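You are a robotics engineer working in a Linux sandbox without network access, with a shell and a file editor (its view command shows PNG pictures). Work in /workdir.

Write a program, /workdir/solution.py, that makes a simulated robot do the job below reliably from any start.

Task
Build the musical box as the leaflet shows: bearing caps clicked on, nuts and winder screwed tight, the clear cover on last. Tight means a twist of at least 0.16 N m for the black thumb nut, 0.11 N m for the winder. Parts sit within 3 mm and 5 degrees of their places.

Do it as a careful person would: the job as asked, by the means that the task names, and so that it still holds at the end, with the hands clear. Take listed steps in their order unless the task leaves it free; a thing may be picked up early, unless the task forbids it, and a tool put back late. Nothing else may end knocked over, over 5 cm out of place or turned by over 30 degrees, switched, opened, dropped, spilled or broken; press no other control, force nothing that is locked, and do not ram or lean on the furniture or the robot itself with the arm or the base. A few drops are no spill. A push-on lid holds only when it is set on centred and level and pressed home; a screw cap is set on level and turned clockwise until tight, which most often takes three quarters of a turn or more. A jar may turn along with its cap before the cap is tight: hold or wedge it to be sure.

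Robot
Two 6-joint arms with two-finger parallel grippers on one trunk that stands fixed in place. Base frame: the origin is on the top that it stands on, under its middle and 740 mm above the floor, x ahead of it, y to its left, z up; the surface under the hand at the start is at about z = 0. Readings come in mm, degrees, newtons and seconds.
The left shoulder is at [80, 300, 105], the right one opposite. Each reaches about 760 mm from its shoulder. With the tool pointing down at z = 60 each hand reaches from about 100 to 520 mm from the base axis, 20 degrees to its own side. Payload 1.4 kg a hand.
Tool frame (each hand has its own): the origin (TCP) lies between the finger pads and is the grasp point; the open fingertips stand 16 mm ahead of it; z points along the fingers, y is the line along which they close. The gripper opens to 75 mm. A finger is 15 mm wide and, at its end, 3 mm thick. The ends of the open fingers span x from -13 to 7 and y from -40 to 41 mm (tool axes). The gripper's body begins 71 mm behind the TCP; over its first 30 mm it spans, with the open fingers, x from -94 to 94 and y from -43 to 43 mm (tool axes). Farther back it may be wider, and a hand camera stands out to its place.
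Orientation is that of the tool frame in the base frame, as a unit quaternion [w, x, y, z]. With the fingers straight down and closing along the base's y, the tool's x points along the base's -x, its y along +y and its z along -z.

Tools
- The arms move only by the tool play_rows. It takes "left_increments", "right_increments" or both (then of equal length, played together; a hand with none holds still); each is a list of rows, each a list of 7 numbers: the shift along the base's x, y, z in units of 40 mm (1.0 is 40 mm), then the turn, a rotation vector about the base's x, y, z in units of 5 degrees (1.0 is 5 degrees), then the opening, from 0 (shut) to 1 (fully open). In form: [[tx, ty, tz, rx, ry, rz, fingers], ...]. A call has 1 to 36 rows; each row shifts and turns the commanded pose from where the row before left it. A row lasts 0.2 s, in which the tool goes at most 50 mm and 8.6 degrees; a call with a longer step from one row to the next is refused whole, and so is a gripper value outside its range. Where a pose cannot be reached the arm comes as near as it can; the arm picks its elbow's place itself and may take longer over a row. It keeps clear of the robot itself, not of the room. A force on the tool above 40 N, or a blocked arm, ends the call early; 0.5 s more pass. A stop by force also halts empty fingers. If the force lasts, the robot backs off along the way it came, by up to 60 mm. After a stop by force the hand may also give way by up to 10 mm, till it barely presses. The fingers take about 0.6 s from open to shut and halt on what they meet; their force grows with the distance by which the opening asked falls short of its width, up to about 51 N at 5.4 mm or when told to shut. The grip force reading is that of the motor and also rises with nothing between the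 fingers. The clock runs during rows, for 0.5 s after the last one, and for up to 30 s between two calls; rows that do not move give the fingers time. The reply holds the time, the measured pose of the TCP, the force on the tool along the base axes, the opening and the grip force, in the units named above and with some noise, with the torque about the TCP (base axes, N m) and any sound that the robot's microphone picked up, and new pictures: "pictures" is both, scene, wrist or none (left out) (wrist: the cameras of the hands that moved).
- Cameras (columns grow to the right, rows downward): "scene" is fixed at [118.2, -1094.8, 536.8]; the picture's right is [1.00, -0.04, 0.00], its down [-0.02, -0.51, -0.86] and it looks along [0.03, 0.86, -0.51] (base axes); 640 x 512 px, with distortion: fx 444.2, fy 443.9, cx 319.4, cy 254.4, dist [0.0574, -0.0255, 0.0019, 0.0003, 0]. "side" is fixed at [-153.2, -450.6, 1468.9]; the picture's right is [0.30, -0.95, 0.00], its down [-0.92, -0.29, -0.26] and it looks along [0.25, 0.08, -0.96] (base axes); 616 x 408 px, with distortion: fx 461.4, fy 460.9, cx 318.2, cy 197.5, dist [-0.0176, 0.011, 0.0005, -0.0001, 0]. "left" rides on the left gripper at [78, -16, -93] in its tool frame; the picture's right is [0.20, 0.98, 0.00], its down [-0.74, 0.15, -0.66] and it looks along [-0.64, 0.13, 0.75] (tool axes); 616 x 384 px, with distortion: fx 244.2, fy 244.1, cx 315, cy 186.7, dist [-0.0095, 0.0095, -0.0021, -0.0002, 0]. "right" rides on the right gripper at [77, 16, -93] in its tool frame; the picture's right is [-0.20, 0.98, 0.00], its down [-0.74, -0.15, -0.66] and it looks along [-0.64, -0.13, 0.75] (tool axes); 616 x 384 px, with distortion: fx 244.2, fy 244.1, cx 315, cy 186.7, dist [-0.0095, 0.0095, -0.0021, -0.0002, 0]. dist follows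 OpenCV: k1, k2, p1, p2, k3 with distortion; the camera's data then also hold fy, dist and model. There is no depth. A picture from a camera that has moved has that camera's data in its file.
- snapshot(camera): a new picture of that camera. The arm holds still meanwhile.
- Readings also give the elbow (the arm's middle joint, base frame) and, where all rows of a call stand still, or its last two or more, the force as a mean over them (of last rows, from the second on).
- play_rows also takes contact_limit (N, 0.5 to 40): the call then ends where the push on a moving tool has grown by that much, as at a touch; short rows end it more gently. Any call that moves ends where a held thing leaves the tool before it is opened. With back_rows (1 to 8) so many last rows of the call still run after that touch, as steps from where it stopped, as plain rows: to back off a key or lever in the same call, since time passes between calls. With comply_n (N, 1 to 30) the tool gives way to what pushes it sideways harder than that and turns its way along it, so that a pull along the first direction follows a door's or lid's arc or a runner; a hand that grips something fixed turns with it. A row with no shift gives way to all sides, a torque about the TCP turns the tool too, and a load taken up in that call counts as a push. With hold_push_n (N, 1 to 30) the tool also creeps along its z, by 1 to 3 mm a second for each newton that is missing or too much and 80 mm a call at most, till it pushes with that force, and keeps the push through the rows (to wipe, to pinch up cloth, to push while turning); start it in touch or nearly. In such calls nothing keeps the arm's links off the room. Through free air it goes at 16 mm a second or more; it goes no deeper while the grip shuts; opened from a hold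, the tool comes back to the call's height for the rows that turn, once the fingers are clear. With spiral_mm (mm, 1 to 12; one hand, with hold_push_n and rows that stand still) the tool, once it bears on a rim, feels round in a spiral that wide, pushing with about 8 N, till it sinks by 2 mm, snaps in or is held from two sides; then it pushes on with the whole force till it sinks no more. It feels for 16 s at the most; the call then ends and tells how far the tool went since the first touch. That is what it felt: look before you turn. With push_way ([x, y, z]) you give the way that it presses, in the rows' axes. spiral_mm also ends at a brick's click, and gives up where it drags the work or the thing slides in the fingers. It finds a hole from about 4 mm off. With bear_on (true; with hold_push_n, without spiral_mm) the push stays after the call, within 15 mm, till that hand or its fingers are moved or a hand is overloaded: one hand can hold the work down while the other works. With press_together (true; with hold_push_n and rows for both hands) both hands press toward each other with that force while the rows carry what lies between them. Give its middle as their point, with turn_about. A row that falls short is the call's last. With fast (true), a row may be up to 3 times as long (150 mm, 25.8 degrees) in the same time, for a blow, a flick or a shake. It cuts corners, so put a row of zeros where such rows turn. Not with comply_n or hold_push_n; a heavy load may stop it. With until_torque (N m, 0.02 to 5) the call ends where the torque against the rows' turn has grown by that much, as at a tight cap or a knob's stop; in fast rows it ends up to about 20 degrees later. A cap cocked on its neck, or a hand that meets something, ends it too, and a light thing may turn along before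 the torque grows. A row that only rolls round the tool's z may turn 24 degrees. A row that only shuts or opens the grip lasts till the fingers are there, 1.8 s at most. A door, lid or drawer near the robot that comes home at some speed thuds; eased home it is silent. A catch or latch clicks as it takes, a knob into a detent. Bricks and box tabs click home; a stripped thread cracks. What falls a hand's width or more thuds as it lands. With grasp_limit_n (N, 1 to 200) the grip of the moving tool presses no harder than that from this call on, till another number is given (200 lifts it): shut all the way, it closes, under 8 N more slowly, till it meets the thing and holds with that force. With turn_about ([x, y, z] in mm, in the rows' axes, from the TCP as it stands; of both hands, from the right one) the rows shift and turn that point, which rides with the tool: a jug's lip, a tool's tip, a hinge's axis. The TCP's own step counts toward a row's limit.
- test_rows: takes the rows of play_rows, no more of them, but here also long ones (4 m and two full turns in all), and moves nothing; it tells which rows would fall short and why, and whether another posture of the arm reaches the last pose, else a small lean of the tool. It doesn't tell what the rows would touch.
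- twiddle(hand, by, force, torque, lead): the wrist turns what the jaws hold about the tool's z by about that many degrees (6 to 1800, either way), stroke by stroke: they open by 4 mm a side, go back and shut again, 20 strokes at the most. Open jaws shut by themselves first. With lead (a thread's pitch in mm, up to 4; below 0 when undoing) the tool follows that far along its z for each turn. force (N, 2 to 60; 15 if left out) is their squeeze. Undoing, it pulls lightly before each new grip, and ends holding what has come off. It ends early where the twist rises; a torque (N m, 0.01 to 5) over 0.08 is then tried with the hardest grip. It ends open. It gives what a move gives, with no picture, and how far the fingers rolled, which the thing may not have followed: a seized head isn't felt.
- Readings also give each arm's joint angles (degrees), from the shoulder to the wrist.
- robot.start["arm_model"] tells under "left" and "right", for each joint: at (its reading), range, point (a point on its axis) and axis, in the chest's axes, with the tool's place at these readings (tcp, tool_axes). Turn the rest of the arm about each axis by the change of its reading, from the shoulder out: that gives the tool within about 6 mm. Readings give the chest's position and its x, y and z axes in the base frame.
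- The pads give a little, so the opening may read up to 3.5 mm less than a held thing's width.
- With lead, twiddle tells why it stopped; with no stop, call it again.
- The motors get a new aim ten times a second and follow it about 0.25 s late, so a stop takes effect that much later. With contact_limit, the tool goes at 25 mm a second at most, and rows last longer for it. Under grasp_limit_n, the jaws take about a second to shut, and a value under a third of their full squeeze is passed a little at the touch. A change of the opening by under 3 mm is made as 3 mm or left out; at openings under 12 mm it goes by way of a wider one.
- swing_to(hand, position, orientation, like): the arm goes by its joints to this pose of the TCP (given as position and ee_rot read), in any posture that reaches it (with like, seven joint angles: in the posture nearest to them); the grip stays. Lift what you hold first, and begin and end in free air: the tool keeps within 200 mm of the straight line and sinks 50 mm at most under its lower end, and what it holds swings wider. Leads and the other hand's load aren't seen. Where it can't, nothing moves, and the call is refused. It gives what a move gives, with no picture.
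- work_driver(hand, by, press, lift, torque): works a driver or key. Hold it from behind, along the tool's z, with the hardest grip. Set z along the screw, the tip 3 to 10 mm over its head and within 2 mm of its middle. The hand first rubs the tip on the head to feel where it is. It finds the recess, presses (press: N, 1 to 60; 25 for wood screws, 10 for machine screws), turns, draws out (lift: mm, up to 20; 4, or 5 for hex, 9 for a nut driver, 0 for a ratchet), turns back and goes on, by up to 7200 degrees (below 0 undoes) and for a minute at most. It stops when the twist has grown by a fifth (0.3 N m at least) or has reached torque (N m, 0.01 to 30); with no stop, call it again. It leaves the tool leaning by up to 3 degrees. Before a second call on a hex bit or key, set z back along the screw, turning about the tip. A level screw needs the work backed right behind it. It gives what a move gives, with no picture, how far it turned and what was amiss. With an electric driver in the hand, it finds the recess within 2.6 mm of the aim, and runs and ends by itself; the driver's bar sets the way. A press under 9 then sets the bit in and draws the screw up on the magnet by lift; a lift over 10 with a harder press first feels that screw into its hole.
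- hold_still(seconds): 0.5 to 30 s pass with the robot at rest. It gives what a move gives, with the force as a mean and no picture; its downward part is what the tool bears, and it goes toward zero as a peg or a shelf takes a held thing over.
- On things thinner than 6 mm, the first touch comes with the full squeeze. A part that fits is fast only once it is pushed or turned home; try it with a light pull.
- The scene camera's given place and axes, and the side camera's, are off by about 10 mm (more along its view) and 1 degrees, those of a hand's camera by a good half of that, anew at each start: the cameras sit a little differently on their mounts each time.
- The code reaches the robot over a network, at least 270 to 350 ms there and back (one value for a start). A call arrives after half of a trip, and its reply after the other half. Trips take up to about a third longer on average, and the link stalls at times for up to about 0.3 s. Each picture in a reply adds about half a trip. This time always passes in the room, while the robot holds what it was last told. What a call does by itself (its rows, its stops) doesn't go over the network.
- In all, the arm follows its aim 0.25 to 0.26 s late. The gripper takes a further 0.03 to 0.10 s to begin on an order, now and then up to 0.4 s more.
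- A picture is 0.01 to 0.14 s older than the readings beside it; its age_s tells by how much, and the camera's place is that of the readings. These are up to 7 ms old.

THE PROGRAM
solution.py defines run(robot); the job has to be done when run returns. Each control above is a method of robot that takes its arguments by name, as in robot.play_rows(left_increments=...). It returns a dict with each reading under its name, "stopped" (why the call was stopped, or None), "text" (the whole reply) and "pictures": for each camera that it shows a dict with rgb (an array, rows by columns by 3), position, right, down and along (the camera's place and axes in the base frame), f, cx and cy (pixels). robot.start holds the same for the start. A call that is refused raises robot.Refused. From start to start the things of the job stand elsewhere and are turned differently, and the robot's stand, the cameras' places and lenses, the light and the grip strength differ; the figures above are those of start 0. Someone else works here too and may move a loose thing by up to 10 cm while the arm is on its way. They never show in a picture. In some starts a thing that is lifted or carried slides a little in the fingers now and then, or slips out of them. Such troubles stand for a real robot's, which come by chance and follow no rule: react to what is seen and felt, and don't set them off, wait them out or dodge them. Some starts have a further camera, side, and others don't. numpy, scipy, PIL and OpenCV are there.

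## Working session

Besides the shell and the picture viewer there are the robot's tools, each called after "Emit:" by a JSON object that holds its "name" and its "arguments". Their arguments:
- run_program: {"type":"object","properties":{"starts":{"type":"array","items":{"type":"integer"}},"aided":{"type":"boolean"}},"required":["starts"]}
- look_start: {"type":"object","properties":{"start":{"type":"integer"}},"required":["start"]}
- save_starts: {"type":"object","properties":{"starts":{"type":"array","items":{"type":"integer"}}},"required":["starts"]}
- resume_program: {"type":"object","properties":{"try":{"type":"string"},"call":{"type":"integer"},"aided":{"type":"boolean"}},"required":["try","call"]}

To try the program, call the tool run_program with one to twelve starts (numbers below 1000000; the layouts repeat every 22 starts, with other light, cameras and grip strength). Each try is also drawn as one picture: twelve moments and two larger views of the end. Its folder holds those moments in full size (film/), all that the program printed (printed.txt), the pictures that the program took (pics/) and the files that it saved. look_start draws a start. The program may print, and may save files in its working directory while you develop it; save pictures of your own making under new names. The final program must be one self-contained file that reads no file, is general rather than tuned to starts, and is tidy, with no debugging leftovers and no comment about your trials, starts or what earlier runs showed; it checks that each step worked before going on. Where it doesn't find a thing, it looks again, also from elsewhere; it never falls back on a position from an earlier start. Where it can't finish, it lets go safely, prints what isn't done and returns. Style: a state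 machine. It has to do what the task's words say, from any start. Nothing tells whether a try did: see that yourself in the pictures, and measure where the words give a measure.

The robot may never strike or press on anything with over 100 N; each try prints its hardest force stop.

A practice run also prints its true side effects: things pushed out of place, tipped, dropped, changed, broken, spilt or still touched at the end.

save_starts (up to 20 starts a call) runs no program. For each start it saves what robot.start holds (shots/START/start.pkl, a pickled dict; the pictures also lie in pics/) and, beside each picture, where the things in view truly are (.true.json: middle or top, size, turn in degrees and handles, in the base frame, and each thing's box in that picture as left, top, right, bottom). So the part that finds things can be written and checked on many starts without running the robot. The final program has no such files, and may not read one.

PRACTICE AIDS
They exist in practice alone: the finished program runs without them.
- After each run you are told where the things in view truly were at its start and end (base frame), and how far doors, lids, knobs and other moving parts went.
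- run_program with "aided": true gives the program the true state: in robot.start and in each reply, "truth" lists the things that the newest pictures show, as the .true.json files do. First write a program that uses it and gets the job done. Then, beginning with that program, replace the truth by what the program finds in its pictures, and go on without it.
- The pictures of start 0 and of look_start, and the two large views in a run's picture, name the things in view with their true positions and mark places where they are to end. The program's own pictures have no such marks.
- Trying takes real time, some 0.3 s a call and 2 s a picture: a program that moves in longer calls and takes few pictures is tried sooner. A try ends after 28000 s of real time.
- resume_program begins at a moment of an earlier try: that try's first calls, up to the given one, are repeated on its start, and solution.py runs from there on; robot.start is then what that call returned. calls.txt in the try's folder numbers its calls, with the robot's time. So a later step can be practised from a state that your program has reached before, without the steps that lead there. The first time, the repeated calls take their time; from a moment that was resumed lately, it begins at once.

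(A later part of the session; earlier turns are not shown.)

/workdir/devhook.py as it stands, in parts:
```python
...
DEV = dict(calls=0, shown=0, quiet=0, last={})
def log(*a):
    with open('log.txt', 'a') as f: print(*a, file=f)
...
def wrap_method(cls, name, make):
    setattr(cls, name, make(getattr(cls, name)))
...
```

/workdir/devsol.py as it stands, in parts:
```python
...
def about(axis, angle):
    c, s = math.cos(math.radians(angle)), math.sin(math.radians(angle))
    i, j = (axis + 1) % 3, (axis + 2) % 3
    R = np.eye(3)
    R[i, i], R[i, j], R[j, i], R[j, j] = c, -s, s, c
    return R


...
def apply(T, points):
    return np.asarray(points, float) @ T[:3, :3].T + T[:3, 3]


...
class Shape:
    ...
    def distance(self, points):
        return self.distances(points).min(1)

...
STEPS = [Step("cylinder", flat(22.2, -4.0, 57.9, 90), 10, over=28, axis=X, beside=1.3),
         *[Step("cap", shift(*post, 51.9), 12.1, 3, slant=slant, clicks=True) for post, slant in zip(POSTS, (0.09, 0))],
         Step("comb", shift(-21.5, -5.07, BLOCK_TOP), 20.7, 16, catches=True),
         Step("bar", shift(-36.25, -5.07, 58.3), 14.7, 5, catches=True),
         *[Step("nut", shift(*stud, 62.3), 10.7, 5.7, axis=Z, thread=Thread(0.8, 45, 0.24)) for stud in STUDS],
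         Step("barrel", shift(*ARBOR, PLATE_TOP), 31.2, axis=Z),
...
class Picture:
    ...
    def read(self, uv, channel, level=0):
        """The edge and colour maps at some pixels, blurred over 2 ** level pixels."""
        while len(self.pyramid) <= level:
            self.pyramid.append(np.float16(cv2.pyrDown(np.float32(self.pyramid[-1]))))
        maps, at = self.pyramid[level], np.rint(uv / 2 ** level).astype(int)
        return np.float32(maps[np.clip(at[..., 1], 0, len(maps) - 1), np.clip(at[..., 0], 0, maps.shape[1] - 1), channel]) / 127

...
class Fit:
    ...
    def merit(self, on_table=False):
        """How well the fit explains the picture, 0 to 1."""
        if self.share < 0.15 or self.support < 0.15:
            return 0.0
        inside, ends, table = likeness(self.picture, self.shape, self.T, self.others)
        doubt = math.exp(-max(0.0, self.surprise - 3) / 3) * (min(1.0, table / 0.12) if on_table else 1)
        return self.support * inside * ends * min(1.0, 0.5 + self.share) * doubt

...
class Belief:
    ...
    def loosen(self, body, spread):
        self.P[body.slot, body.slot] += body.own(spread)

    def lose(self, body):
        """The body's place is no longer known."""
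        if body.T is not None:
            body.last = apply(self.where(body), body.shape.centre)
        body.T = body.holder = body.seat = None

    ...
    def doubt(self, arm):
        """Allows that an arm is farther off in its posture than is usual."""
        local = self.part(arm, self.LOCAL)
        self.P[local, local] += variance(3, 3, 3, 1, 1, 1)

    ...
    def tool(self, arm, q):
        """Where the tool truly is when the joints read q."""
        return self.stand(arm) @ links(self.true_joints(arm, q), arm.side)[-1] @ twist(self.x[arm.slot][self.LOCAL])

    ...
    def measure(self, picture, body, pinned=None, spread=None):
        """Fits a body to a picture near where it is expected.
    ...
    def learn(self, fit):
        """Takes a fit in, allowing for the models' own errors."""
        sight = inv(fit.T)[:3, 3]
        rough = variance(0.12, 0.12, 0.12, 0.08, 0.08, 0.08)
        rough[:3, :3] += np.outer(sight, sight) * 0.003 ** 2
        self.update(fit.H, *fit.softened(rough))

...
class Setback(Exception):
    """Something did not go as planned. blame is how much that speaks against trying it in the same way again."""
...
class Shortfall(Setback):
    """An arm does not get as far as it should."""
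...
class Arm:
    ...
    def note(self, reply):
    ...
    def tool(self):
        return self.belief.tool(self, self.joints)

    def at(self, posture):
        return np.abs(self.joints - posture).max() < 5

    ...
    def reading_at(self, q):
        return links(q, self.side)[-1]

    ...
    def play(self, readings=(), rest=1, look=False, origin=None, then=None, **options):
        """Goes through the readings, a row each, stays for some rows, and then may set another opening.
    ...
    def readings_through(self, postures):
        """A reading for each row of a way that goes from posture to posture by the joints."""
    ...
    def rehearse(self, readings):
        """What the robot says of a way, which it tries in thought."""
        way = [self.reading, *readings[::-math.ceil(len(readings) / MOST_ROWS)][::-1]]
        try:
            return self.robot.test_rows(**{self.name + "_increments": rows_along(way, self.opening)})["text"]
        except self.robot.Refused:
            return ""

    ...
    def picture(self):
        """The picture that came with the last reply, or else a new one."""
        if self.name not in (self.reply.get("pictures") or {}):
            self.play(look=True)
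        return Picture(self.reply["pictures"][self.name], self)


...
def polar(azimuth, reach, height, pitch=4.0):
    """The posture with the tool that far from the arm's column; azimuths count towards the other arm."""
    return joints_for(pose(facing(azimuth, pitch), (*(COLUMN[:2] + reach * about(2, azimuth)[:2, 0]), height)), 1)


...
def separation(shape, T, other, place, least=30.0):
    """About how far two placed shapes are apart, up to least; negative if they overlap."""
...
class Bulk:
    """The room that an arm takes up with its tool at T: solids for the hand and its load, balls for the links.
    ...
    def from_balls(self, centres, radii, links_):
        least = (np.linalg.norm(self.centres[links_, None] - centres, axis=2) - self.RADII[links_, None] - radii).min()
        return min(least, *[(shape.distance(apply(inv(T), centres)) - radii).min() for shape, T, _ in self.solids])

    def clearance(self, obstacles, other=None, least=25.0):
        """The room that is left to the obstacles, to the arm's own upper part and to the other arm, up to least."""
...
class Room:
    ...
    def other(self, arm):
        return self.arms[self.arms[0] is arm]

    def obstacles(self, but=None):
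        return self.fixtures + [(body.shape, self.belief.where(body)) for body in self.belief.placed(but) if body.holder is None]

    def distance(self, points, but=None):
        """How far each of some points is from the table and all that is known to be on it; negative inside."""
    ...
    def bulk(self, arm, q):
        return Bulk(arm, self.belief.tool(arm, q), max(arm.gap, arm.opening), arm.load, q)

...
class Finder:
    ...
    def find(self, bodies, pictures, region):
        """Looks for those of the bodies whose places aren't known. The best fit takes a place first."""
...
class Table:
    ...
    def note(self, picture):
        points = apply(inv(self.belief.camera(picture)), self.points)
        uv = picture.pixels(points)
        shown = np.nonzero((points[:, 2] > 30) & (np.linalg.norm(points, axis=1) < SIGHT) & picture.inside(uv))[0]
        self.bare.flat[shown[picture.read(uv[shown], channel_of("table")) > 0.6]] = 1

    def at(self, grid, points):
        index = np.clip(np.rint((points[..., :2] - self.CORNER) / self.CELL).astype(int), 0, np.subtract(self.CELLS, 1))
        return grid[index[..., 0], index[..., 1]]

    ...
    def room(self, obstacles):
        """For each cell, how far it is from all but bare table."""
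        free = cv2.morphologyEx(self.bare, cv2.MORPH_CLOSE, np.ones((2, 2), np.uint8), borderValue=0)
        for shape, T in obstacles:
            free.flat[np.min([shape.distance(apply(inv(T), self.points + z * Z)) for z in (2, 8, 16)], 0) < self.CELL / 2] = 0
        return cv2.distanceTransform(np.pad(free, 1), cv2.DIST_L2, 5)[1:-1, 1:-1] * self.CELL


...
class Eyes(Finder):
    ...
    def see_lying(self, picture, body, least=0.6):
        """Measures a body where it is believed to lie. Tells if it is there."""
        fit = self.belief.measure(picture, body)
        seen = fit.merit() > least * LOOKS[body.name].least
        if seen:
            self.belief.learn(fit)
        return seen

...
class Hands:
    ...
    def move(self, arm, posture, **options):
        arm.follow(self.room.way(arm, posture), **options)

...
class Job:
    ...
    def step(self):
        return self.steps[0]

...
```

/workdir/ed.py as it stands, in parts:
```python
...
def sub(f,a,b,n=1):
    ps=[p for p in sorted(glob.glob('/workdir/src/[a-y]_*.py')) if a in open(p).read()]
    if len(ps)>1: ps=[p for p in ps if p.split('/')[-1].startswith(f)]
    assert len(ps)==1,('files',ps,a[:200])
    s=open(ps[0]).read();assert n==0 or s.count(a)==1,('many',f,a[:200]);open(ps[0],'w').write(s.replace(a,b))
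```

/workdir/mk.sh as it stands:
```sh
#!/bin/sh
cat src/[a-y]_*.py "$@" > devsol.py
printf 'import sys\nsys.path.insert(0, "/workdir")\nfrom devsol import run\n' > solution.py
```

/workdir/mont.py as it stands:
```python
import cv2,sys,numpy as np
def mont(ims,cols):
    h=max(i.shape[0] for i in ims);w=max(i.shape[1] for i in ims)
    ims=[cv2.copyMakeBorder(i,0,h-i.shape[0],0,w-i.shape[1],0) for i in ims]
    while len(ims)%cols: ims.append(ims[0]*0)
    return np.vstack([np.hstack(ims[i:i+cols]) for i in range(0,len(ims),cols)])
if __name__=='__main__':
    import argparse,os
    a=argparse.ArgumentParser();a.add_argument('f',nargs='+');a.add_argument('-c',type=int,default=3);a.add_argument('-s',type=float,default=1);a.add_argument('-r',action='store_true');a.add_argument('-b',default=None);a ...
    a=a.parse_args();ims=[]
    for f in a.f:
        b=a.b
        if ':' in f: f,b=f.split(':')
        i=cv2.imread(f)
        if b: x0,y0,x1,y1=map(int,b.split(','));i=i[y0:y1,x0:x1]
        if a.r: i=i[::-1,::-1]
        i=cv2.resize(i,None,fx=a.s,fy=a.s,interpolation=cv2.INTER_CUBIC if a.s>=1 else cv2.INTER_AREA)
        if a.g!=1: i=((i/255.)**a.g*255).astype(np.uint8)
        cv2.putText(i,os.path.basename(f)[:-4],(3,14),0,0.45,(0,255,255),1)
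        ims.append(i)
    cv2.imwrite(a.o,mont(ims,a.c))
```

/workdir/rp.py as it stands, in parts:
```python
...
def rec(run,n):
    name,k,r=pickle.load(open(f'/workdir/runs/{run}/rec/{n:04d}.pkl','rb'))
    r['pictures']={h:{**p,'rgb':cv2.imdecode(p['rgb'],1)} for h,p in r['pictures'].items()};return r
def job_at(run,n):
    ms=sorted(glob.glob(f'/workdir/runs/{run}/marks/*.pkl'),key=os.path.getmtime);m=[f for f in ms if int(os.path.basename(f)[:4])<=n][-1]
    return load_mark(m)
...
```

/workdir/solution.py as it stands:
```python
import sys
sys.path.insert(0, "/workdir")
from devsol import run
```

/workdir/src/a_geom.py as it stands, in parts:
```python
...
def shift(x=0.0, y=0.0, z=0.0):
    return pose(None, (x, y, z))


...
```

```bash
cd /workdir && awk 'NR>=120 && NR<=640' runs/037_start59/log.txt | grep -v "meas\|wide\|spot" | awk '/ test /{c++; if(c>1){k++; last=$0; next}} !/ test /{if(k)print "   ... "k" more tests, last: " substr(last,1,200); c=0;k=0} {print}' | grep -v "^== \(LOCATE\|PLAN\|RECOVER\|GRASP\)" | cut -c1-260 | head -70
```

```text
#81 test 20 right hand would fall short: row 9, 10, 11, 12, 13, 14, 15, 16, 17, 18, 19, 20 (row 9: the arm would meet the robot's body; short by 31.0 mm and 3.0 degrees; no clear posture reaches the last pose fro
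   ... 4 more tests, last: #85 test 21 left hand would fall short: row 8, 9, 10, 11, 12, 13, 14, 15, 16, 17, 18, 19, 20, 21 (row 8: the arm would meet the other arm; short by 6.0 mm and 2.0 degrees; no clear posture reaches the
   leg GRASP left 10 [162.75 144.04   5.  ] part at [  86.49 -167.99    4.98] cpu 4.0
#87 t151 r n21 [-122.9 -597.3   75.3   28.4   14.2 -144.1]  -> p [177.6, -464.3, 171.9] F [-0.1, -0.4, -0.3] M [-0.01, 0.02, -0.02] gap 34.1 0.1  
#89 t158 l n31 [ -98.2 -623.8 -118.3    0.2    4.6 -235.6] pictu=wrist -> p [80.8, -148.5, 54.0] F [0.9, -0.2, 2.5] M [-0.07, 0.01, -0.01] gap 40.8 0.1  
#90 t160 l n3 [ -7.4 -10.2 -14.5  -2.3   1.8  -1.4] pictu=wrist -> p [80.2, -149.2, 53.3] F [0.4, 0.3, 2.9] M [-0.09, 0.05, -0.02] gap 40.8 0.0  left hand out of reach, approached as far as the arm can: row 1 (row 1: the arm would meet the robot's body; short 
!! SETBACK the arm fell short @ play < probe < glide < take < grasp
#91 t161 l n3 [ 0.2 -0.  15.  -0.   0.   0. ]  -> p [77.2, -151.4, 65.1] F [0.3, 3.4, -0.6] M [0.02, -0.01, -0.01] gap 40.8 0.1  
#92 test 32 right hand would fall short: row 16, 17, 18, 19, 20, 21, 22, 23, 25, 26, 27, 28, 29, 30, 31, 32 (row 16: the arm would meet the other arm; short by 15.0 mm and 4.0 degrees; no clear posture reaches th
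   leg GRASP right 15 [148.  24.   0.] part at [  83.98 -168.96    5.01] cpu 0.5
#94 t169 l n30 [ 97.5 615.2 104.9  -0.7  -5.2 235. ]  -> p [173.7, 457.7, 170.3] F [0.5, -0.2, 0.5] M [-0.04, 0.02, -0.02] gap 41.1 0.0  
#95 test 30 right hand would fall short: row 29, 30 (row 29: the arm would meet the robot's body; short by 10.0 mm and 8.0 degrees; no clear posture reaches the last pose from here)
   ... 41 more tests, last: #136 test 19 right hand would fall short: row 19 (row 19: the arm would meet the robot's body; short by 12.0 mm and 7.0 degrees; no clear posture reaches the last pose from here)
!! SETBACK no free way for the arm @ way < move < travel < take < grasp
#137 test 25 right hand would fall short: row 24, 25 (row 24: the arm would meet the robot's body; short by 19.0 mm and 8.0 degrees; no clear posture reaches the last pose from here)
   ... 10 more tests, last: #152 test 31 left hand would fall short: row 25, 26, 27, 28, 29, 30, 31 (row 25: the arm would meet the robot's body; short by 6.0 mm and 2.0 degrees; another posture of the arm reaches the last pose)
   leg GRASP left 17 [166.34  78.18   5.  ] part at [  83.98 -168.96    5.01] cpu 4.0
#158 t205 l n23 [ -99.8 -602.5 -114.7   -3.4  -13.7 -146. ] pictu=wrist -> p [73.6, -146.3, 56.1] F [-1.2, 1.4, -0.9] M [-0.02, -0.03, 0.01] gap 38.0 0.1  
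#159 t207 l n3 [  2.7  -0.  -16.2  -0.4  -0.1   0.7] pictu=wrist -> p [75.3, -145.8, 39.4] F [-0.8, 1.8, 0.2] M [0.04, 0.02, 0.01] gap 38.0 0.0  
#160 t208 l n2 [ 1.3 -0.3  0.2 -0.1 -0.3  0.1] conta=15.0 -> p [76.6, -145.8, 39.7] F [0.6, 0.2, -0.4] M [-0.04, 0.0, -0.02] gap 38.0 0.0  
#161 t210 l n7 [ -0.3  -0.5 -21.3   0.   -0.3  -0.1] conta=5.0 pictu=wrist -> p [76.0, -145.5, 25.9] F [0.0, 0.2, -0.6] M [0.01, -0.01, 0.01] gap 38.0 0.1 STOP row 6 (left hand): the force on the tool changed by as much as was asked; the c 
    feel [  56.18 -153.99    0.63] 0
!! SETBACK it is not where it was @ watch < watch_again < take < grasp
#162 t213 l n5 [ 0.4  0.2 29.9 -0.   0.   0. ]  -> p [76.1, -146.4, 54.2] F [-0.6, -0.1, -1.0] M [-0.01, 0.0, 0.0] gap 38.0 0.0  
== SEARCH cap  [call 162, setbacks 3, cpu 48, rss 355]
#164 t215 l n4 [-0.4 33.  89.   5.6  0.2  2.5] pictu=wrist -> p [76.2, -114.4, 144.7] F [0.8, 0.7, -0.5] M [-0.01, 0.0, -0.02] gap 38.0 0.0  
#166 t218 l n10 [ 75.4  -1.3 -25.3 -20.7  15.7 -57.1] pictu=wrist -> p [152.0, -114.4, 119.0] F [-0.7, 0.1, 0.4] M [0.03, -0.06, 0.02] gap 38.0 0.2  
#168 t222 l n12 [-18.9 -19.7 -59.2  36.2 -17.9  74. ] pictu=wrist -> p [133.1, -134.1, 60.9] F [0.0, 0.3, 0.0] M [-0.01, -0.02, -0.03] gap 38.0 0.0  
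#171 t227 l n14 [-43.9 -12.4  31.1 -33.8  18.4 -85.2] pictu=wrist -> p [88.8, -144.9, 91.8] F [0.2, 0.4, -0.6] M [0.02, -0.01, 0.02] gap 38.0 0.0  
#174 t231 l n11 [ 45.8  10.  -44.4  -1.2  -1.1  69.1] pictu=wrist -> p [134.1, -136.3, 45.2] F [0.4, -1.0, 0.8] M [0.02, 0.01, -0.04] gap 38.0 0.1  
    SEEK True 32 guesses 4 s
        0.24 True [  75.7  -168.62    5.  ] up [0. 1. 0.]
        0.23 True [  75.45 -169.22    5.  ] up [0. 1. 0.]
        0.23 True [  75.72 -168.9     5.  ] up [0. 1. 0.]
        0.17 True [  74.69 -174.01    5.  ] up [0. 1. 0.]
#175 test 25 right hand would fall short: row 13, 14, 15, 16 (row 13: the arm would meet the other arm; short by 27.0 mm and 7.0 degrees; no clear posture reaches the last pose from here)
   leg GRASP right 4 [ 141.25 -127.96    5.  ] part at [  86.29 -169.1     5.  ] cpu 3.5
#178 t245 l n22 [ 40.6 600.1 124.8  -1.   31.3 143.6]  -> p [176.2, 463.1, 171.2] F [0.7, 0.4, 0.3] M [0.0, 0.0, 0.0] gap 38.0 0.1  
#179 test 10 right hand would fall short: row 10 (row 10: the arm would meet the robot's body; short by 26.0 mm and 4.0 degrees; no clear posture reaches the last pose from here)
   ... 72 more tests, last: #251 test 17 right hand would fall short: row 16, 17 (row 16: the arm would meet the robot's body; short by 4.0 mm and 1.0 degrees; no clear posture reaches the last pose from here)
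!! SETBACK no free way for the arm @ way < move < travel < take < grasp
== SLIDE cap  [call 251, setbacks 4, cpu 65, rss 355]
!! SETBACK no hand can pick it up @ slide
== SEARCH cap  [call 251, setbacks 5, cpu 65, rss 355]
#253 t280 r n27 [-83.5 282.5 -71.8   2.2   1.8 205.8] pictu=wrist -> p [93.1, -181.5, 100.4] F [0.7, 0.5, 0.3] M [0.03, 0.0, 0.01] gap 41.1 0.1  
#257 t286 r n19 [ 132.  -172.5   56.1   -1.3   -1.4 -148. ]  -> p [224.4, -354.1, 156.2] F [-0.8, -0.8, -0.6] M [0.02, -0.03, 0.02] gap 41.1 0.0  
#258 t291 r n18 [-166.6  176.8  -56.8   -0.7   -1.6    8.3] pictu=wrist -> p [57.4, -177.7, 99.8] F [0.0, 0.6, 0.4] M [-0.01, -0.01, 0.01] gap 41.1 0.1  
#260 t293 r n2 [ 31.3   6.6 -15.2   0.1  -0.1  -0.4] pictu=wrist -> p [90.1, -170.7, 84.7] F [0.5, -0.5, 0.6] M [0.02, 0.0, 0.03] gap 41.1 0.1  
#264 t301 r n27 [-23.3  -0.8   1.3   2.2   8.7 150.4] pictu=wrist -> p [67.0, -170.9, 85.8] F [-0.2, 1.1, 0.7] M [0.0, 0.01, 0.01] gap 41.1 0.0  
#266 t308 r n30 [  47.    49.5  -35.    -0.1  -17.5 -200. ] pictu=wrist -> p [112.4, -122.7, 50.4] F [0.4, 0.1, -0.3] M [0.01, 0.01, 0.0] gap 41.1 0.0  
    SEEK True 24 guesses 3 s
        0.37 True [  75.91 -168.13    5.  ] up [ 0.  1. -0.]
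        0.37 True [  75.92 -168.28    5.  ] up [ 0.  1. -0.]
        0.36 True [  75.77 -168.23    5.  ] up [ 0.  1. -0.]
        0.36 True [  75.45 -168.32    5.  ] up [0. 1. 0.]
#267 test 20 right hand would fall short: row 19, 20 (row 19: the arm would meet the robot's body; short by 21.0 mm and 7.0 degrees; no clear posture reaches the last pose from here)
   ... 7 more tests, last: #276 test 31 left hand would fall short: row 25, 26, 27, 28, 29, 30 (row 25: the arm would meet the other arm; short by 10.0 mm and 4.0 degrees; no clear posture reaches the last pose from here; it do
   leg GRASP left 5 [167.59 -33.87   5.  ] part at [  86.5  -168.66    5.  ] cpu 3.3
#278 t321 r n10 [  62.3 -341.1  119.6    1.6    0.7  -15.9]  -> p [174.3, -464.7, 169.4] F [-0.7, 0.8, -1.1] M [0.02, -0.02, -0.03] gap 41.1 0.0  
#280 t326 l n21 [-101.4 -624.4 -112.5    1.6   -6.2  -56.4] pictu=wrist -> p [83.3, -156.7, 61.3] F [3.6, 3.2, 3.7] M [-0.11, 0.04, 0.09] gap 40.8 0.1  
#281 t327 l n3 [-13.9  -4.8 -19.2  -0.5   1.9  -0.7] pictu=wrist -> p [83.4, -156.7, 61.5] F [3.5, 3.1, 2.8] M [-0.08, 0.08, 0.08] gap 40.8 0.1  left hand out of reach, approached as far as the arm can: row 1 (row 1: the arm would meet the robot's body; short 
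!! SETBACK the arm fell short @ play < probe < glide < take < grasp
#282 t329 l n3 [ 0.2  0.1 15.  -0.   0.  -0. ]  -> p [77.8, -156.6, 72.3] F [1.1, 2.5, -1.6] M [0.02, -0.04, -0.02] gap 40.8 0.0  
#283 test 22 right hand would fall short: row 14, 15, 16, 17, 18, 19, 20, 21, 22 (row 14: the arm would meet the other arm; short by 24.0 mm and 3.0 degrees; no clear posture reaches the last pose from here)
   ... 5 more tests, last: #288 test 22 right hand would fall short: row 14, 15, 16, 17, 18, 19, 20, 21, 22 (row 14: the arm would meet the other arm; short by 24.0 mm and 3.0 degrees; no clear posture reaches the last pose fro
   leg GRASP right 8 [ 138.91 -130.75    5.  ] part at [  84.69 -168.74    4.96] cpu 3.2
#290 t339 l n20 [ 96.9 620.4  97.7  -2.8   6.6  56.3]  -> p [171.8, 461.5, 171.7] F [1.8, -0.7, 0.4] M [-0.02, -0.02, 0.02] gap 41.1 0.1  
#291 test 10 right hand would fall short: row 10 (row 10: the arm would meet the robot's body; short by 31.0 mm and 5.0 degrees; no clear posture reaches the last pose from here)
   ... 74 more tests, last: #365 test 17 right hand would fall short: row 16, 17 (row 16: the arm would meet the robot's body; short by 9.0 mm and 2.0 degrees; no clear posture reaches the last pose from here)
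!! SETBACK no free way for the arm @ way < move < travel < take < grasp
```

```bash
cd /workdir && cat > q5.py <<'E'
exec(open('rp.py').read())
np.set_printoptions(precision=0,suppress=True,linewidth=200)
for run,ns in (('037_start59',(89,90,158,161,280,281)),):
  for n in ns:
    job=job_at(run,n);r=rec(run,n)
    for a in job.arms: a.note(r)
    R,L=job.arms;room=job.room;a=L;o=R;b=room.bulk(a,a.joints);ob=room.bulk(o,o.joints)
    D=np.linalg.norm(b.centres[:,None]-ob.centres,axis=2)-Bulk.RADII[:,None]-Bulk.RADII
    ij=np.unravel_index(D.argmin(),D.shape);pb=POLE.distance(b.centres)-Bulk.RADII
    print(n,a.joints,a.tool[:3,3],a.tool[:3,0]*100,a.tool[:3,2]*100,'balls %.0f'%D.min(),ij[0],ij[1],'pole %.0f'%pb.min(),pb.argmin(),'trunk',[[round(separation(s,T,*x,90)) for s,T,_ in b.solids[2:]] for x in room.trunk[:2]],'other %.0f'%b.clearance([],ob,90),r['left_ft_force'],[l for l in r['text'].split('\n') if 'lean' in l or 'reach' in l or 'touch' in l])
E
OMP_NUM_THREADS=1 python q5.py; grep -c . runs/037_start59/printed.txt; grep -h "SETBACK" runs/028_start37/log.txt runs/028_start38/log.txt runs/030_start43/log.txt | cut -c1-100
```

```text
89 [ 93.  46.  57.  80.  89. -87.] [  80. -158.   50.] [100.  -3.   2.] [   2.    2. -100.] balls 31 3 14 pole 43 8 trunk [[55, 77], [39, 50]] other 26 [0.9, -0.2, 2.5] []
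90 [ 93.  46.  57.  80.  89. -87.] [  80. -159.   46.] [100.  -3.   2.] [   2.    3. -100.] balls 31 3 14 pole 43 8 trunk [[55, 73], [37, 47]] other 26 [0.4, 0.3, 2.9] ["left hand out of reach, approached as far as the arm can: row 1 (row 1: the arm would meet the robot's body; short by 7.0 mm and 1.0 degrees)"]
158 [87. 32. 80. 49. 85. -3.] [  76. -155.   49.] [  5.  94. -35.] [ -2. -35. -94.] balls 56 3 13 pole 78 7 trunk [[61, 16], [49, 90]] other 28 [-1.2, 1.4, -0.9] []
161 [87. 32. 86. 42. 86. -3.] [  78. -154.   18.] [  4.  94. -35.] [ -1. -35. -94.] balls 61 3 14 pole 66 0 trunk [[54, 6], [25, 85]] other 39 [0.0, 0.2, -0.6] []
280 [ 87.  45.  55.  80. 104.  87.] [  84. -163.   52.] [-96.   4. -29.] [ 29.   0. -96.] balls 27 3 14 pole 72 8 trunk [[65, 64], [36, 47]] other 22 [3.6, 3.2, 3.7] []
281 [ 87.  45.  55.  80. 105.  87.] [  87. -163.   52.] [-95.   4. -29.] [ 29.   0. -96.] balls 27 3 14 pole 72 8 trunk [[66, 64], [36, 46]] other 22 [3.5, 3.1, 2.8] ["left hand out of reach, approached as far as the arm can: row 1 (row 1: the arm would meet the robot's body; short by 12.0 mm and 1.0 degrees)"]
8
!! SETBACK it slipped out of the fingers @ play < follow < move < travel < set_down < set_down
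!! SETBACK the fingers met something on their way down @ feel_table < take < grasp
!! SETBACK it is not where it was @ watch < take < grasp
!! SETBACK it slipped out of the fingers @ play < follow < move < travel < insert < insert
!! SETBACK it does not go in @ insert < insert
!! SETBACK it slipped out of the fingers @ play < follow < move < travel < insert < insert
!! SETBACK the arm does not reach there @ reading_for < probe < align < insert < insert
!! SETBACK it does not click @ insert < insert
!! SETBACK it does not click @ insert < insert
!! SETBACK the arm was stopped on its way @ glide < creep < insert < insert
!! SETBACK no hand can take it to its place @ set_down
!! SETBACK the arm does not reach there @ reading_for < probe < align < insert < insert
!! SETBACK no hand can take it to its place @ set_down
!! SETBACK no hand can take it to its place @ set_down
!! SETBACK no hand can take it to its place @ set_down
!! SETBACK no hand can take it to its place @ set_down
!! SETBACK no hand can take it to its place @ set_down
!! SETBACK it slipped out of the fingers @ play < follow < move < travel < insert < insert
!! SETBACK the arm fell short @ play < probe < take < grasp
!! SETBACK no hand can pick it up @ plan
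!! SETBACK no hand can pick it up @ plan
!! SETBACK no hand can pick it up @ plan
!! SETBACK the arm fell short @ play < probe < take < grasp
!! SETBACK no free way for the arm @ way < move < travel < take < grasp
!! SETBACK there is no room for the fingers @ take < grasp
!! SETBACK no hand can pick it up @ plan
!! SETBACK there is no room for the fingers @ take < grasp
!! SETBACK the fingers did not close on it @ close_on < take < grasp
!! SETBACK there is no room for the fingers @ take < grasp
!! SETBACK no hand can pick it up @ plan
!! SETBACK no hand can pick it up @ plan
!! SETBACK there is no room for the fingers @ take < grasp
```

```bash
cd /workdir && grep -n "PARKED" src/*.py devhook.py mock.py | cut -c1-190; cat ed.py; sed -n 1,140p devhook.py
```

```text
src/g_plan.py:18:TUCKED, PARKED = polar(0, 210, 175), polar(-55, 200, 170)
src/g_plan.py:130:        return Bulk(arm, arm.reading_at(PARKED), FULL_GAP)
src/g_plan.py:142:        return "last pose" not in answer or "other arm" in answer and not self.other(arm).at(PARKED)
src/j_hands.py:18:        if not arm.at(PARKED):
src/j_hands.py:19:            self.move(arm, PARKED, rest=0)
src/j_hands.py:34:        for arm in sorted(self.room.arms, key=lambda arm: -np.abs(arm.joints - PARKED).max()):
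import glob
def sub(f,a,b,n=1):
    ps=[p for p in sorted(glob.glob('/workdir/src/[a-y]_*.py')) if a in open(p).read()]
    if len(ps)>1: ps=[p for p in ps if p.split('/')[-1].startswith(f)]
    assert len(ps)==1,('files',ps,a[:200])
    s=open(ps[0]).read();assert n==0 or s.count(a)==1,('many',f,a[:200]);open(ps[0],'w').write(s.replace(a,b))


# ---- development hooks
import os, pickle, time, sys, json, glob, resource, traceback, io
np.set_printoptions(precision=2, suppress=True, linewidth=220)
DEV = dict(calls=0, shown=0, quiet=0, last={})
def log(*a):
    with open('log.txt', 'a') as f: print(*a, file=f)
def show(picture, body, fit, tag=''):
    B = picture.arm.belief
    uv = picture.pixels(apply(fit.T, body.shape.corners)); c = (uv.max(0) + uv.min(0)) / 2; r = float(np.clip((uv.max(0) - uv.min(0)).max() * .75, 45, 260)); sc = 200 / r
    A = np.array([[sc, 0, 200 - sc * c[0]], [0, sc, 200 - sc * c[1]]])
    im = cv2.warpAffine(picture.rgb[:, :, ::-1], A, (400, 400), flags=cv2.INTER_CUBIC); im = ((im / 255.) ** .8 * 255).astype(np.uint8)
    for u, v in Outline(picture, body.shape, fit.T, B.blockers(picture, body)).uv @ A[:, :2].T + A[:, 2]: cv2.circle(im, (int(u + .5), int(v + .5)), 0, (255, 0, 255), -1)
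    DEV['shown'] += 1; name = '%03d_%02d_%s' % (DEV['calls'], DEV['shown'] % 100, body.name.replace(' ', '_'))
    cv2.putText(im, name + ' %.2f' % fit.support + tag, (4, 14), 0, .5, (0, 255, 255), 1); os.makedirs('fit', exist_ok=True); cv2.imwrite('fit/' + name + '.jpg', im, [1, 90])
class Recorder:
    def __init__(s, robot): s.r = robot; s.start = robot.start; s.Refused = robot.Refused
    def __getstate__(s): return {}
    def __getattr__(s, name):
        if name.startswith('__'): raise AttributeError(name)
        def call(**k):
            r = getattr(s.r, name)(**k); DEV['calls'] += 1
            if name == 'test_rows':
                if 'short' in r['text']: log('#%d test' % DEV['calls'], len(list(k.values())[0]), r['text'][:200])
                return r
            os.makedirs('rec', exist_ok=True); q = dict(r)
            q['pictures'] = {h: {**p, 'rgb': cv2.imencode('.png', np.asarray(p['rgb']))[1]} for h, p in (r.get('pictures') or {}).items()}
            pickle.dump((name, k, q), open('rec/%04d.pkl' % DEV['calls'], 'wb'))
            h = k.get('hand') or ('left' if 'left_increments' in k else 'right'); rows = k.get(h + '_increments')
            o = {a: b for a, b in k.items() if 'increments' not in a}
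            if h + '_position' in r:
                tot = np.sum(rows, 0)[:6] * [40, 40, 40, 5, 5, 5] if rows else ''
                extra = [l for l in r['text'].split('\n') if l and not l.startswith(('t:', 'left_', 'right_', 'chest', 'left joints', 'right joints', 'truth'))]
                log('#%d t%.0f %s n%d' % (DEV['calls'], r['t'], h[0], len(rows or ())), np.round(tot, 1) if rows else '', ' '.join('%s=%s' % (a[:5], b) for a, b in o.items()), '-> p', r[h + '_position'], 'F', r[h + '_ft_force'], 'M', r[h + '_torque'], 'gap', r[h + '_finger_gap'], r[h + '_grasp_force'], ('STOP ' + str(r['stopped'])[11:90]) if r['stopped'] else '', ' | '.join(l for l in extra if not l.startswith('stopped in row'))[:400])
            DEV['last'] = r
            return r
        return call
def wrap_method(cls, name, make):
    setattr(cls, name, make(getattr(cls, name)))
def _quiet(f):
    def g(self, *a, **k):
        DEV['quiet'] += 1; t = time.process_time(); before = [b for b in self.belief.bodies if b.T is None]
        try: return f(self, *a, **k)
        finally:
            DEV['quiet'] -= 1
            for b in before:
                if b.T is not None: log('  FOUND', b.name, b.T[:3, 3], 'yaw %.0f' % bearing(b.T[:, 0]), 'merit %.2f' % DEV.get('merits', {}).get(id(b), 0))
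            if time.process_time() - t > 1: log('  find took %.0f s' % (time.process_time() - t))
    return g
for _n in ('find', 'try_at'): wrap_method(Finder, _n, _quiet)
def _enter(f):
    def g(self, body, T, first, pictures, merit):
        DEV.setdefault('merits', {})[id(body)] = merit
        return f(self, body, T, first, pictures, merit)
    return g
wrap_method(Finder, 'enter', _enter)
def _measure(f):
    def g(self, picture, body, pinned=None, spread=None):
        fit = f(self, picture, body, pinned, spread)
        if not DEV['quiet'] and not DEV.get('mock'):
            lk = likeness(picture, body.shape, fit.T, self.blockers(picture, body)) if body.name != 'base' and spread is not SLID else ()
            log('   ', 'wide' if spread is SLID else 'insp' if spread is not None else 'meas', body.name, 'sup %.2f share %.2f surp %.1f' % (fit.support, fit.share, fit.surprise), np.array(lk), fit.move)
            if spread is not SLID: show(picture, body, fit)
        return fit
    return g
wrap_method(Belief, 'measure', _measure)
def _feel(f):
    def g(self, arm, point, height, *a): log('    feel', point, height); return f(self, arm, point, height, *a)
    return g
wrap_method(Belief, 'feel', _feel)
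def _fingers(f):
    def g(self, picture): r = f(self, picture); log('fingers', picture.arm.name, r); return r
    return g
wrap_method(Belief, 'see_fingers', _fingers)
def _play(f):
    def g(self, *a, **k):
        try: return f(self, *a, **k)
        finally:
            job = DEV.get('job')
            if job and self.load is not None and self.load.holder is self and job.steps and DEV.get('state') == 'insert':
                B = job.belief; T = inv(B.base.T) @ B.where(self.load); S = job.step.seat; ax = 0 if job.step.name == 'cylinder' else 2
                if np.linalg.norm(T[:2, 3] - S[:2, 3]) < 10: log('      off', T[:3, 3] - S[:3, 3], 'tilt %.1f' % angle_between(T[:3, ax], S[:3, ax]))
    return g
wrap_method(Arm, 'play', _play)
def _judge(f):
    def g(self, seen):
        st = self.step; r = f(self, seen)
        log('    JUDGE', r.name, seen[:3, 3] - st.seat[:3, 3], 'misfit', st.misfit(seen)); return r
    return g
wrap_method(Job, 'judge', _judge)
def _settle(f):
    def g(shape, spread, error, *views):
        move, fits = f(shape, spread, error, *views)
        if DEV.get('state') == 'verify':
            log('    insp', move, [(round(x.support, 2), round(x.share, 2), round(likeness(x.picture, shape, x.T, x.others)[0], 2)) for x in fits])
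            show(fits[-1].picture, DEV['job'].part, fits[-1], ' insp')
        return move, fits
    return g
settle = _settle(settle)
def _spot(f):
    def g(self, clues, points, passed=()):
        t = time.process_time(); r = f(self, clues, points, passed); log('    spot', r, len(clues), 'pics %.1f s' % (time.process_time() - t)); return r
    return g
wrap_method(Seeker, 'spot', _spot)
def _srate(f):
    def g(self, clues, guess):
        r = f(self, clues, guess); DEV.setdefault('rated', []).append(r); return r
    return g
wrap_method(Seeker, 'rate', _srate)
def _senter(f):
    def g(self, clues, point):
        DEV['rated'] = []; t = time.process_time(); r = f(self, clues, point); R = sorted(DEV['rated'], key=lambda e: -e[0])
        log('    SEEK', r, '%d guesses %.0f s' % (len(R), time.process_time() - t))
        for m, T, lv in R[:4]: log('        %.2f' % m, lv, apply(T, self.shape.centre), 'up', T[2, :3])
        for c in clues: show(c.picture, self.body, type('F', (), dict(T=c.view @ R[0][1], support=R[0][0])), ' seek')
        return r
    return g
wrap_method(Seeker, 'enter', _senter)
def _follow(f):
    """Fault injection: opens the fingers part way along a carry."""
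    def g(self, postures, **k):
        job = DEV.get('job'); faults = DEV.get('faults', [])
        if job and self.load is not None and faults and STEPS.index(job.step) == faults[0][0] and DEV['state'] in faults[0][2:] + ['insert']:
            share = faults.pop(0)[1]; rs = self.readings_through(postures); n = max(1, round(share * len(rs)))
            self.play(rs[:n], rest=0); body, self.load = self.load, None
            self.grip(self.gap + 12); self.belief.lose(body); log('** INJECTED DROP at', body.last); self.grip(0)
            raise Slip('injected')
        return f(self, postures, **k)
    return g
wrap_method(Arm, 'follow', _follow)
def _statics():
    out = {'S' + k: v for k, v in globals().items() if isinstance(v, (Shape, Kind))}
    out.update({'T%d' % i: s for i, s in enumerate(STEPS)})
    for k, kind in KINDS.items(): out.update({'G%s%d' % (k, i): g for i, g in enumerate(kind.grips)})
    return out
class _P(pickle.Pickler):
    ids = {id(v): k for k, v in _statics().items()}
    def persistent_id(self, o): return self.ids.get(id(o))
class _U(pickle.Unpickler):
```

```bash
cd /workdir && cat > e3.py <<'E'
from ed import sub
sub('g','TUCKED, PARKED = polar(0, 210, 175), polar(-55, 200, 170)','TUCKED, PARKED = polar(0, 210, 175), {"right": polar(-52, 320, 175), "left": polar(-55, 200, 170)}')
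sub('g','arm.reading_at(PARKED), FULL_GAP','arm.reading_at(PARKED[arm.name]), FULL_GAP')
sub('g','''        """Whether the robot lets the tool come down to T."""
''','''        """Whether the robot lets the tool come down to T, with a few mm to spare."""
''')
sub('g','''        answer = arm.rehearse(arm.readings_through([np.r_[high[0], TUCKED[1:]], high]) + [arm.reading_at(low)])
        return "last pose" not in answer or "other arm" in answer and not self.other(arm).at(PARKED)
''','''        way, other = arm.readings_through([np.r_[high[0], TUCKED[1:]], high]), self.other(arm)
        ends = (shift(*3 * self.margin * aside) @ arm.reading_at(q) for aside in (X, -X, Y, -Y) for q in (low, high))
        answers = (arm.rehearse(way + [end]) for end in ends)
        return all("last pose" not in answer or "other arm" in answer and not other.at(PARKED[other.name]) for answer in answers)
''')
sub('j','''        if not arm.at(PARKED):
            self.move(arm, PARKED, rest=0)''','''        if not arm.at(PARKED[arm.name]):
            self.move(arm, PARKED[arm.name], rest=0)''')
sub('j','np.abs(arm.joints - PARKED)','np.abs(arm.joints - PARKED[arm.name])')
sub('g','''    def from_balls(self, centres, radii, links_):
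        least = (np.linalg.norm(self.centres[links_, None] - centres, axis=2) - self.RADII[links_, None] - radii).min()
''','''    def from_balls(self, centres, radii, links_, spare=0):
        least = (np.linalg.norm(self.centres[links_, None] - centres, axis=2) - self.RADII[links_, None] - radii).min() - spare
''')
sub('g','self.from_balls(other.centres, self.RADII, slice(None)) - 5','self.from_balls(other.centres, self.RADII, slice(None), 30) - 5')
sub('g','raise Setback("no free way for the arm")','raise Shortfall("no free way for the arm")')
sub('f','''        if self.play(self.readings_through(postures), **options):
            raise Setback("the arm was stopped on its way")''','''        if self.play(self.readings_through(postures), **options):
            raise Shortfall("the arm was stopped on its way")''')
sub('i','''        """Measures the body that is about to be taken, and looks for it nearby if it isn't there."""
        if not self.see_lying(picture, body):
            self.belief.lose(body)
            self.find([body], [picture], lambda places: np.linalg.norm(places - body.last, axis=1) < 150)
            raise Setback("it is not where it was")
''','''        """Measures the body that is about to be taken. The hand's shadow dulls its colours, so good edges make up for them."""
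        belief = self.belief
        fit = belief.measure(picture, body)
        if fit.surprise > 3.5:
            belief.doubt(picture.arm)
            belief.loosen(body, ON_TABLE / 4)
            fit = belief.measure(picture, body)
        if fit.merit() < (0.35 if fit.support > 0.45 else 0.6) * LOOKS[body.name].least:
            belief.lose(body)
            raise Setback("it is not where it was")
        belief.learn(fit)
''')
sub('k','"barrel"), 14','"barrel"), 20')
E
PYTHONPATH=/workdir python e3.py; grep -n "^X\|X, Y, Z" src/a_geom.py; grep -n "suppress(Shortfall)" -A2 src/*.py; sed -n 140,200p devhook.py
```

```text
14:X, Y, Z = np.eye(3)
src/j_hands.py:47:        with contextlib.suppress(Shortfall):
src/j_hands.py-48-            arm.glide(raised(arm.tool, height), look=True)
src/j_hands.py-49-        return self.eyes.look(arm)
--
src/j_hands.py:319:            with contextlib.suppress(Shortfall):
src/j_hands.py-320-                arm.probe(raised(arm.tool, heights[0]), 8)
src/j_hands.py-321-        elif arm.load is not None:
class _U(pickle.Unpickler):
    def persistent_load(self, k): return _statics().get(k)
def mark(job, state):
    os.makedirs('marks', exist_ok=True); keep = [a.reply for a in job.arms]
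    for a in job.arms: a.reply = {k: v for k, v in a.reply.items() if k != 'pictures'}
    _P(open('marks/%04d_%s.pkl' % (DEV['calls'], state), 'wb')).dump(job)
    for a, r in zip(job.arms, keep): a.reply = r
def load_mark(path):
    job = _U(open(path, 'rb')).load()
    for a in job.arms: a.came_by = getattr(a, "came_by", a.joints)
    if not hasattr(job, 'progress'):
        job.progress = Progress(); job.calibrated = True; job.hands.hindered = False; job.eyes.misses = 0
        for b in job.belief.bodies: b.last = None
        for b in [b for b in job.belief.bodies if b.seat is not None and b is not job.part]: job.belief.merge(b)
        job.room.trunk = job.room.fixtures[:3]; job.room.margin = 1.0
    job.progress.__dict__ = {**Progress().__dict__, **job.progress.__dict__}
    job.steps = STEPS[len(STEPS) - len(job.steps):] if job.steps and job.steps[-1].name == 'cover' else [next(t for t in STEPS if (t.seat == u.seat).all()) for u in job.steps]
    return job
def _state(name):
    def make(f):
        def g(self):
            DEV['job'], DEV['state'] = self, name; t = time.process_time()
            log('== %s %s  [call %d, setbacks %d, cpu %.0f, rss %d]' % (name.upper(), self.steps[0].name if self.steps else '', DEV['calls'], self.progress.setbacks, t, resource.getrusage(0).ru_maxrss / 1024))
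            if not DEV.get('mock'): mark(self, name)
            try: r = f(self)
            except Setback as e:
                log('!! SETBACK', e, '@', ' < '.join(x.name for x in traceback.extract_tb(e.__traceback__)[::-1] if x.name != 'g')); print('setback at call', DEV['calls'], name, self.steps[0].name if self.steps else '', e); raise
            except Exception as e:
                log('!! ERROR', traceback.format_exc()); print('ERROR at call', DEV['calls'], name, repr(e))
                if DEV.get('mock'): traceback.print_exc(); sys.exit()
                raise
            if name == 'plan' and self.leg is not None:
                l = self.leg; K = KINDS[self.part.name].grips
                log('   leg', r.name, l.arm.name, K.index(l.grip) if l.grip in K else '*', 'last' if l.last else l.rest[:3, 3] if l.rest is not None else '', 'part at', self.belief.where(self.part)[:3, 3], 'cpu %.1f' % (time.process_time() - t))
            return r
        return g
    return make
for _s in State:
    if _s is not State.DONE: wrap_method(Job, _s.name.lower(), _state(_s.name.lower()))
def run(robot):
    cfg = json.load(open('/workdir/dev.json')); start = os.getcwd().split('start')[-1].split('_')[0]; rec = Recorder(robot)
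    DEV['faults'] = cfg.get('faults', {}).get(start, [])
    if cfg.get('resume') and robot.start['t'] > 0:
        path = cfg['resume'][start]; job = load_mark('/workdir/runs/' + path); name = os.path.basename(path)[:-4]; DEV['calls'] = int(name[:4])
        for a in job.arms: a.robot = rec; a.note(robot.start)
        exec(cfg.get('patch', ''), globals(), dict(job=job))
        return job.run(State[name[5:].upper()])
    os.makedirs('rec', exist_ok=True); pickle.dump(robot.start, open('rec/start.pkl', 'wb')); job = Job(rec)
    if cfg.get('script'): return exec(open('/workdir/' + cfg['script']).read(), {**globals(), 'job': job, 'robot': robot})
    if start in cfg.get('subsets', {}): job.steps = [STEPS[i] for i in cfg['subsets'][start]]
    job.run()
```

```bash
cd /workdir && python - <<'E'
s=open('devhook.py').read()
if 'def _moved' not in s:
    s=s.replace('def _statics():','''def _moved(f):
    """Test: the part is believed to lie elsewhere, as if it had been moved."""
    def g(self):
        r = f(self)
        if self.steps and STEPS.index(self.step) in DEV.get('moved', ()):
            rnd = np.random.default_rng(DEV['calls']); free = self.eyes.table.room(self.room.obstacles())
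            for b in self.parts:
                if b.name == self.step.name and b.T is not None and b in self.belief.bodies:
                    opts = [shift(*rnd.uniform(45, 100) * about(2, rnd.uniform(0, 360))[:, 0]) @ b.T @ np.eye(4) for _ in range(40)]
                    b.T = max(opts, key=lambda T: min(self.eyes.table.at(free, apply(T, b.shape.corners)).min(), 25) - abs(T[0, 3] - 250) / 40)
                    log('** BELIEF MOVED', b.name, b.T[:3, 3])
        return r
    return g
wrap_method(Job, 'next_step', _moved)
def _statics():''')
    s=s.replace("    DEV['faults'] = cfg.get('faults', {}).get(start, [])\n","    DEV['faults'] = cfg.get('faults', {}).get(start, []); DEV['moved'] = cfg.get('moved', {}).get(start, [])\n")
    open('devhook.py','w').write(s)
E
./mk.sh devhook.py; (OMP_NUM_THREADS=1 python mock.py 9 16 > m1.log 2>&1 &) ; OMP_NUM_THREADS=1 python mock.py 15 1 2>&1 | tail; sleep 20; cat m1.log
```

```text
The musical box is built.
15 calls 643 t 839 cpu 36 tight {319: -3, 371: -2, 379: -2, 525: -9, 602: -4, 619: -6} tests 316
The musical box is built.
1 calls 769 t 860 cpu 48 tight {405: -3, 457: -2, 465: -2, 606: -9, 728: -4, 745: -6} tests 422
The musical box is built.
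9 calls 782 t 852 cpu 34 tight {357: -3, 430: -2, 438: -2, 659: -9, 731: -4, 756: -6} tests 432
The musical box is built.
16 calls 860 t 843 cpu 41 tight {255: -3, 292: -2, 300: -2, 426: -9, 817: -4, 835: -6} tests 528
```

```bash
cd /workdir && cat > dev.json <<'E'
{"subsets": {"53":[10],"59":[0,1,2],"75":[1,2,10],"60":[7,8],"67":[3,4,5,6],"44":[0,1,2,3,4],"49":[7,8,9,10,11],"54":[0,3,4,5,11]},
 "moved": {"44":[0,1,3,4],"49":[7,8,9,10,11],"54":[0,3,4,5,11]}}
E
```

```text
(no output)
```

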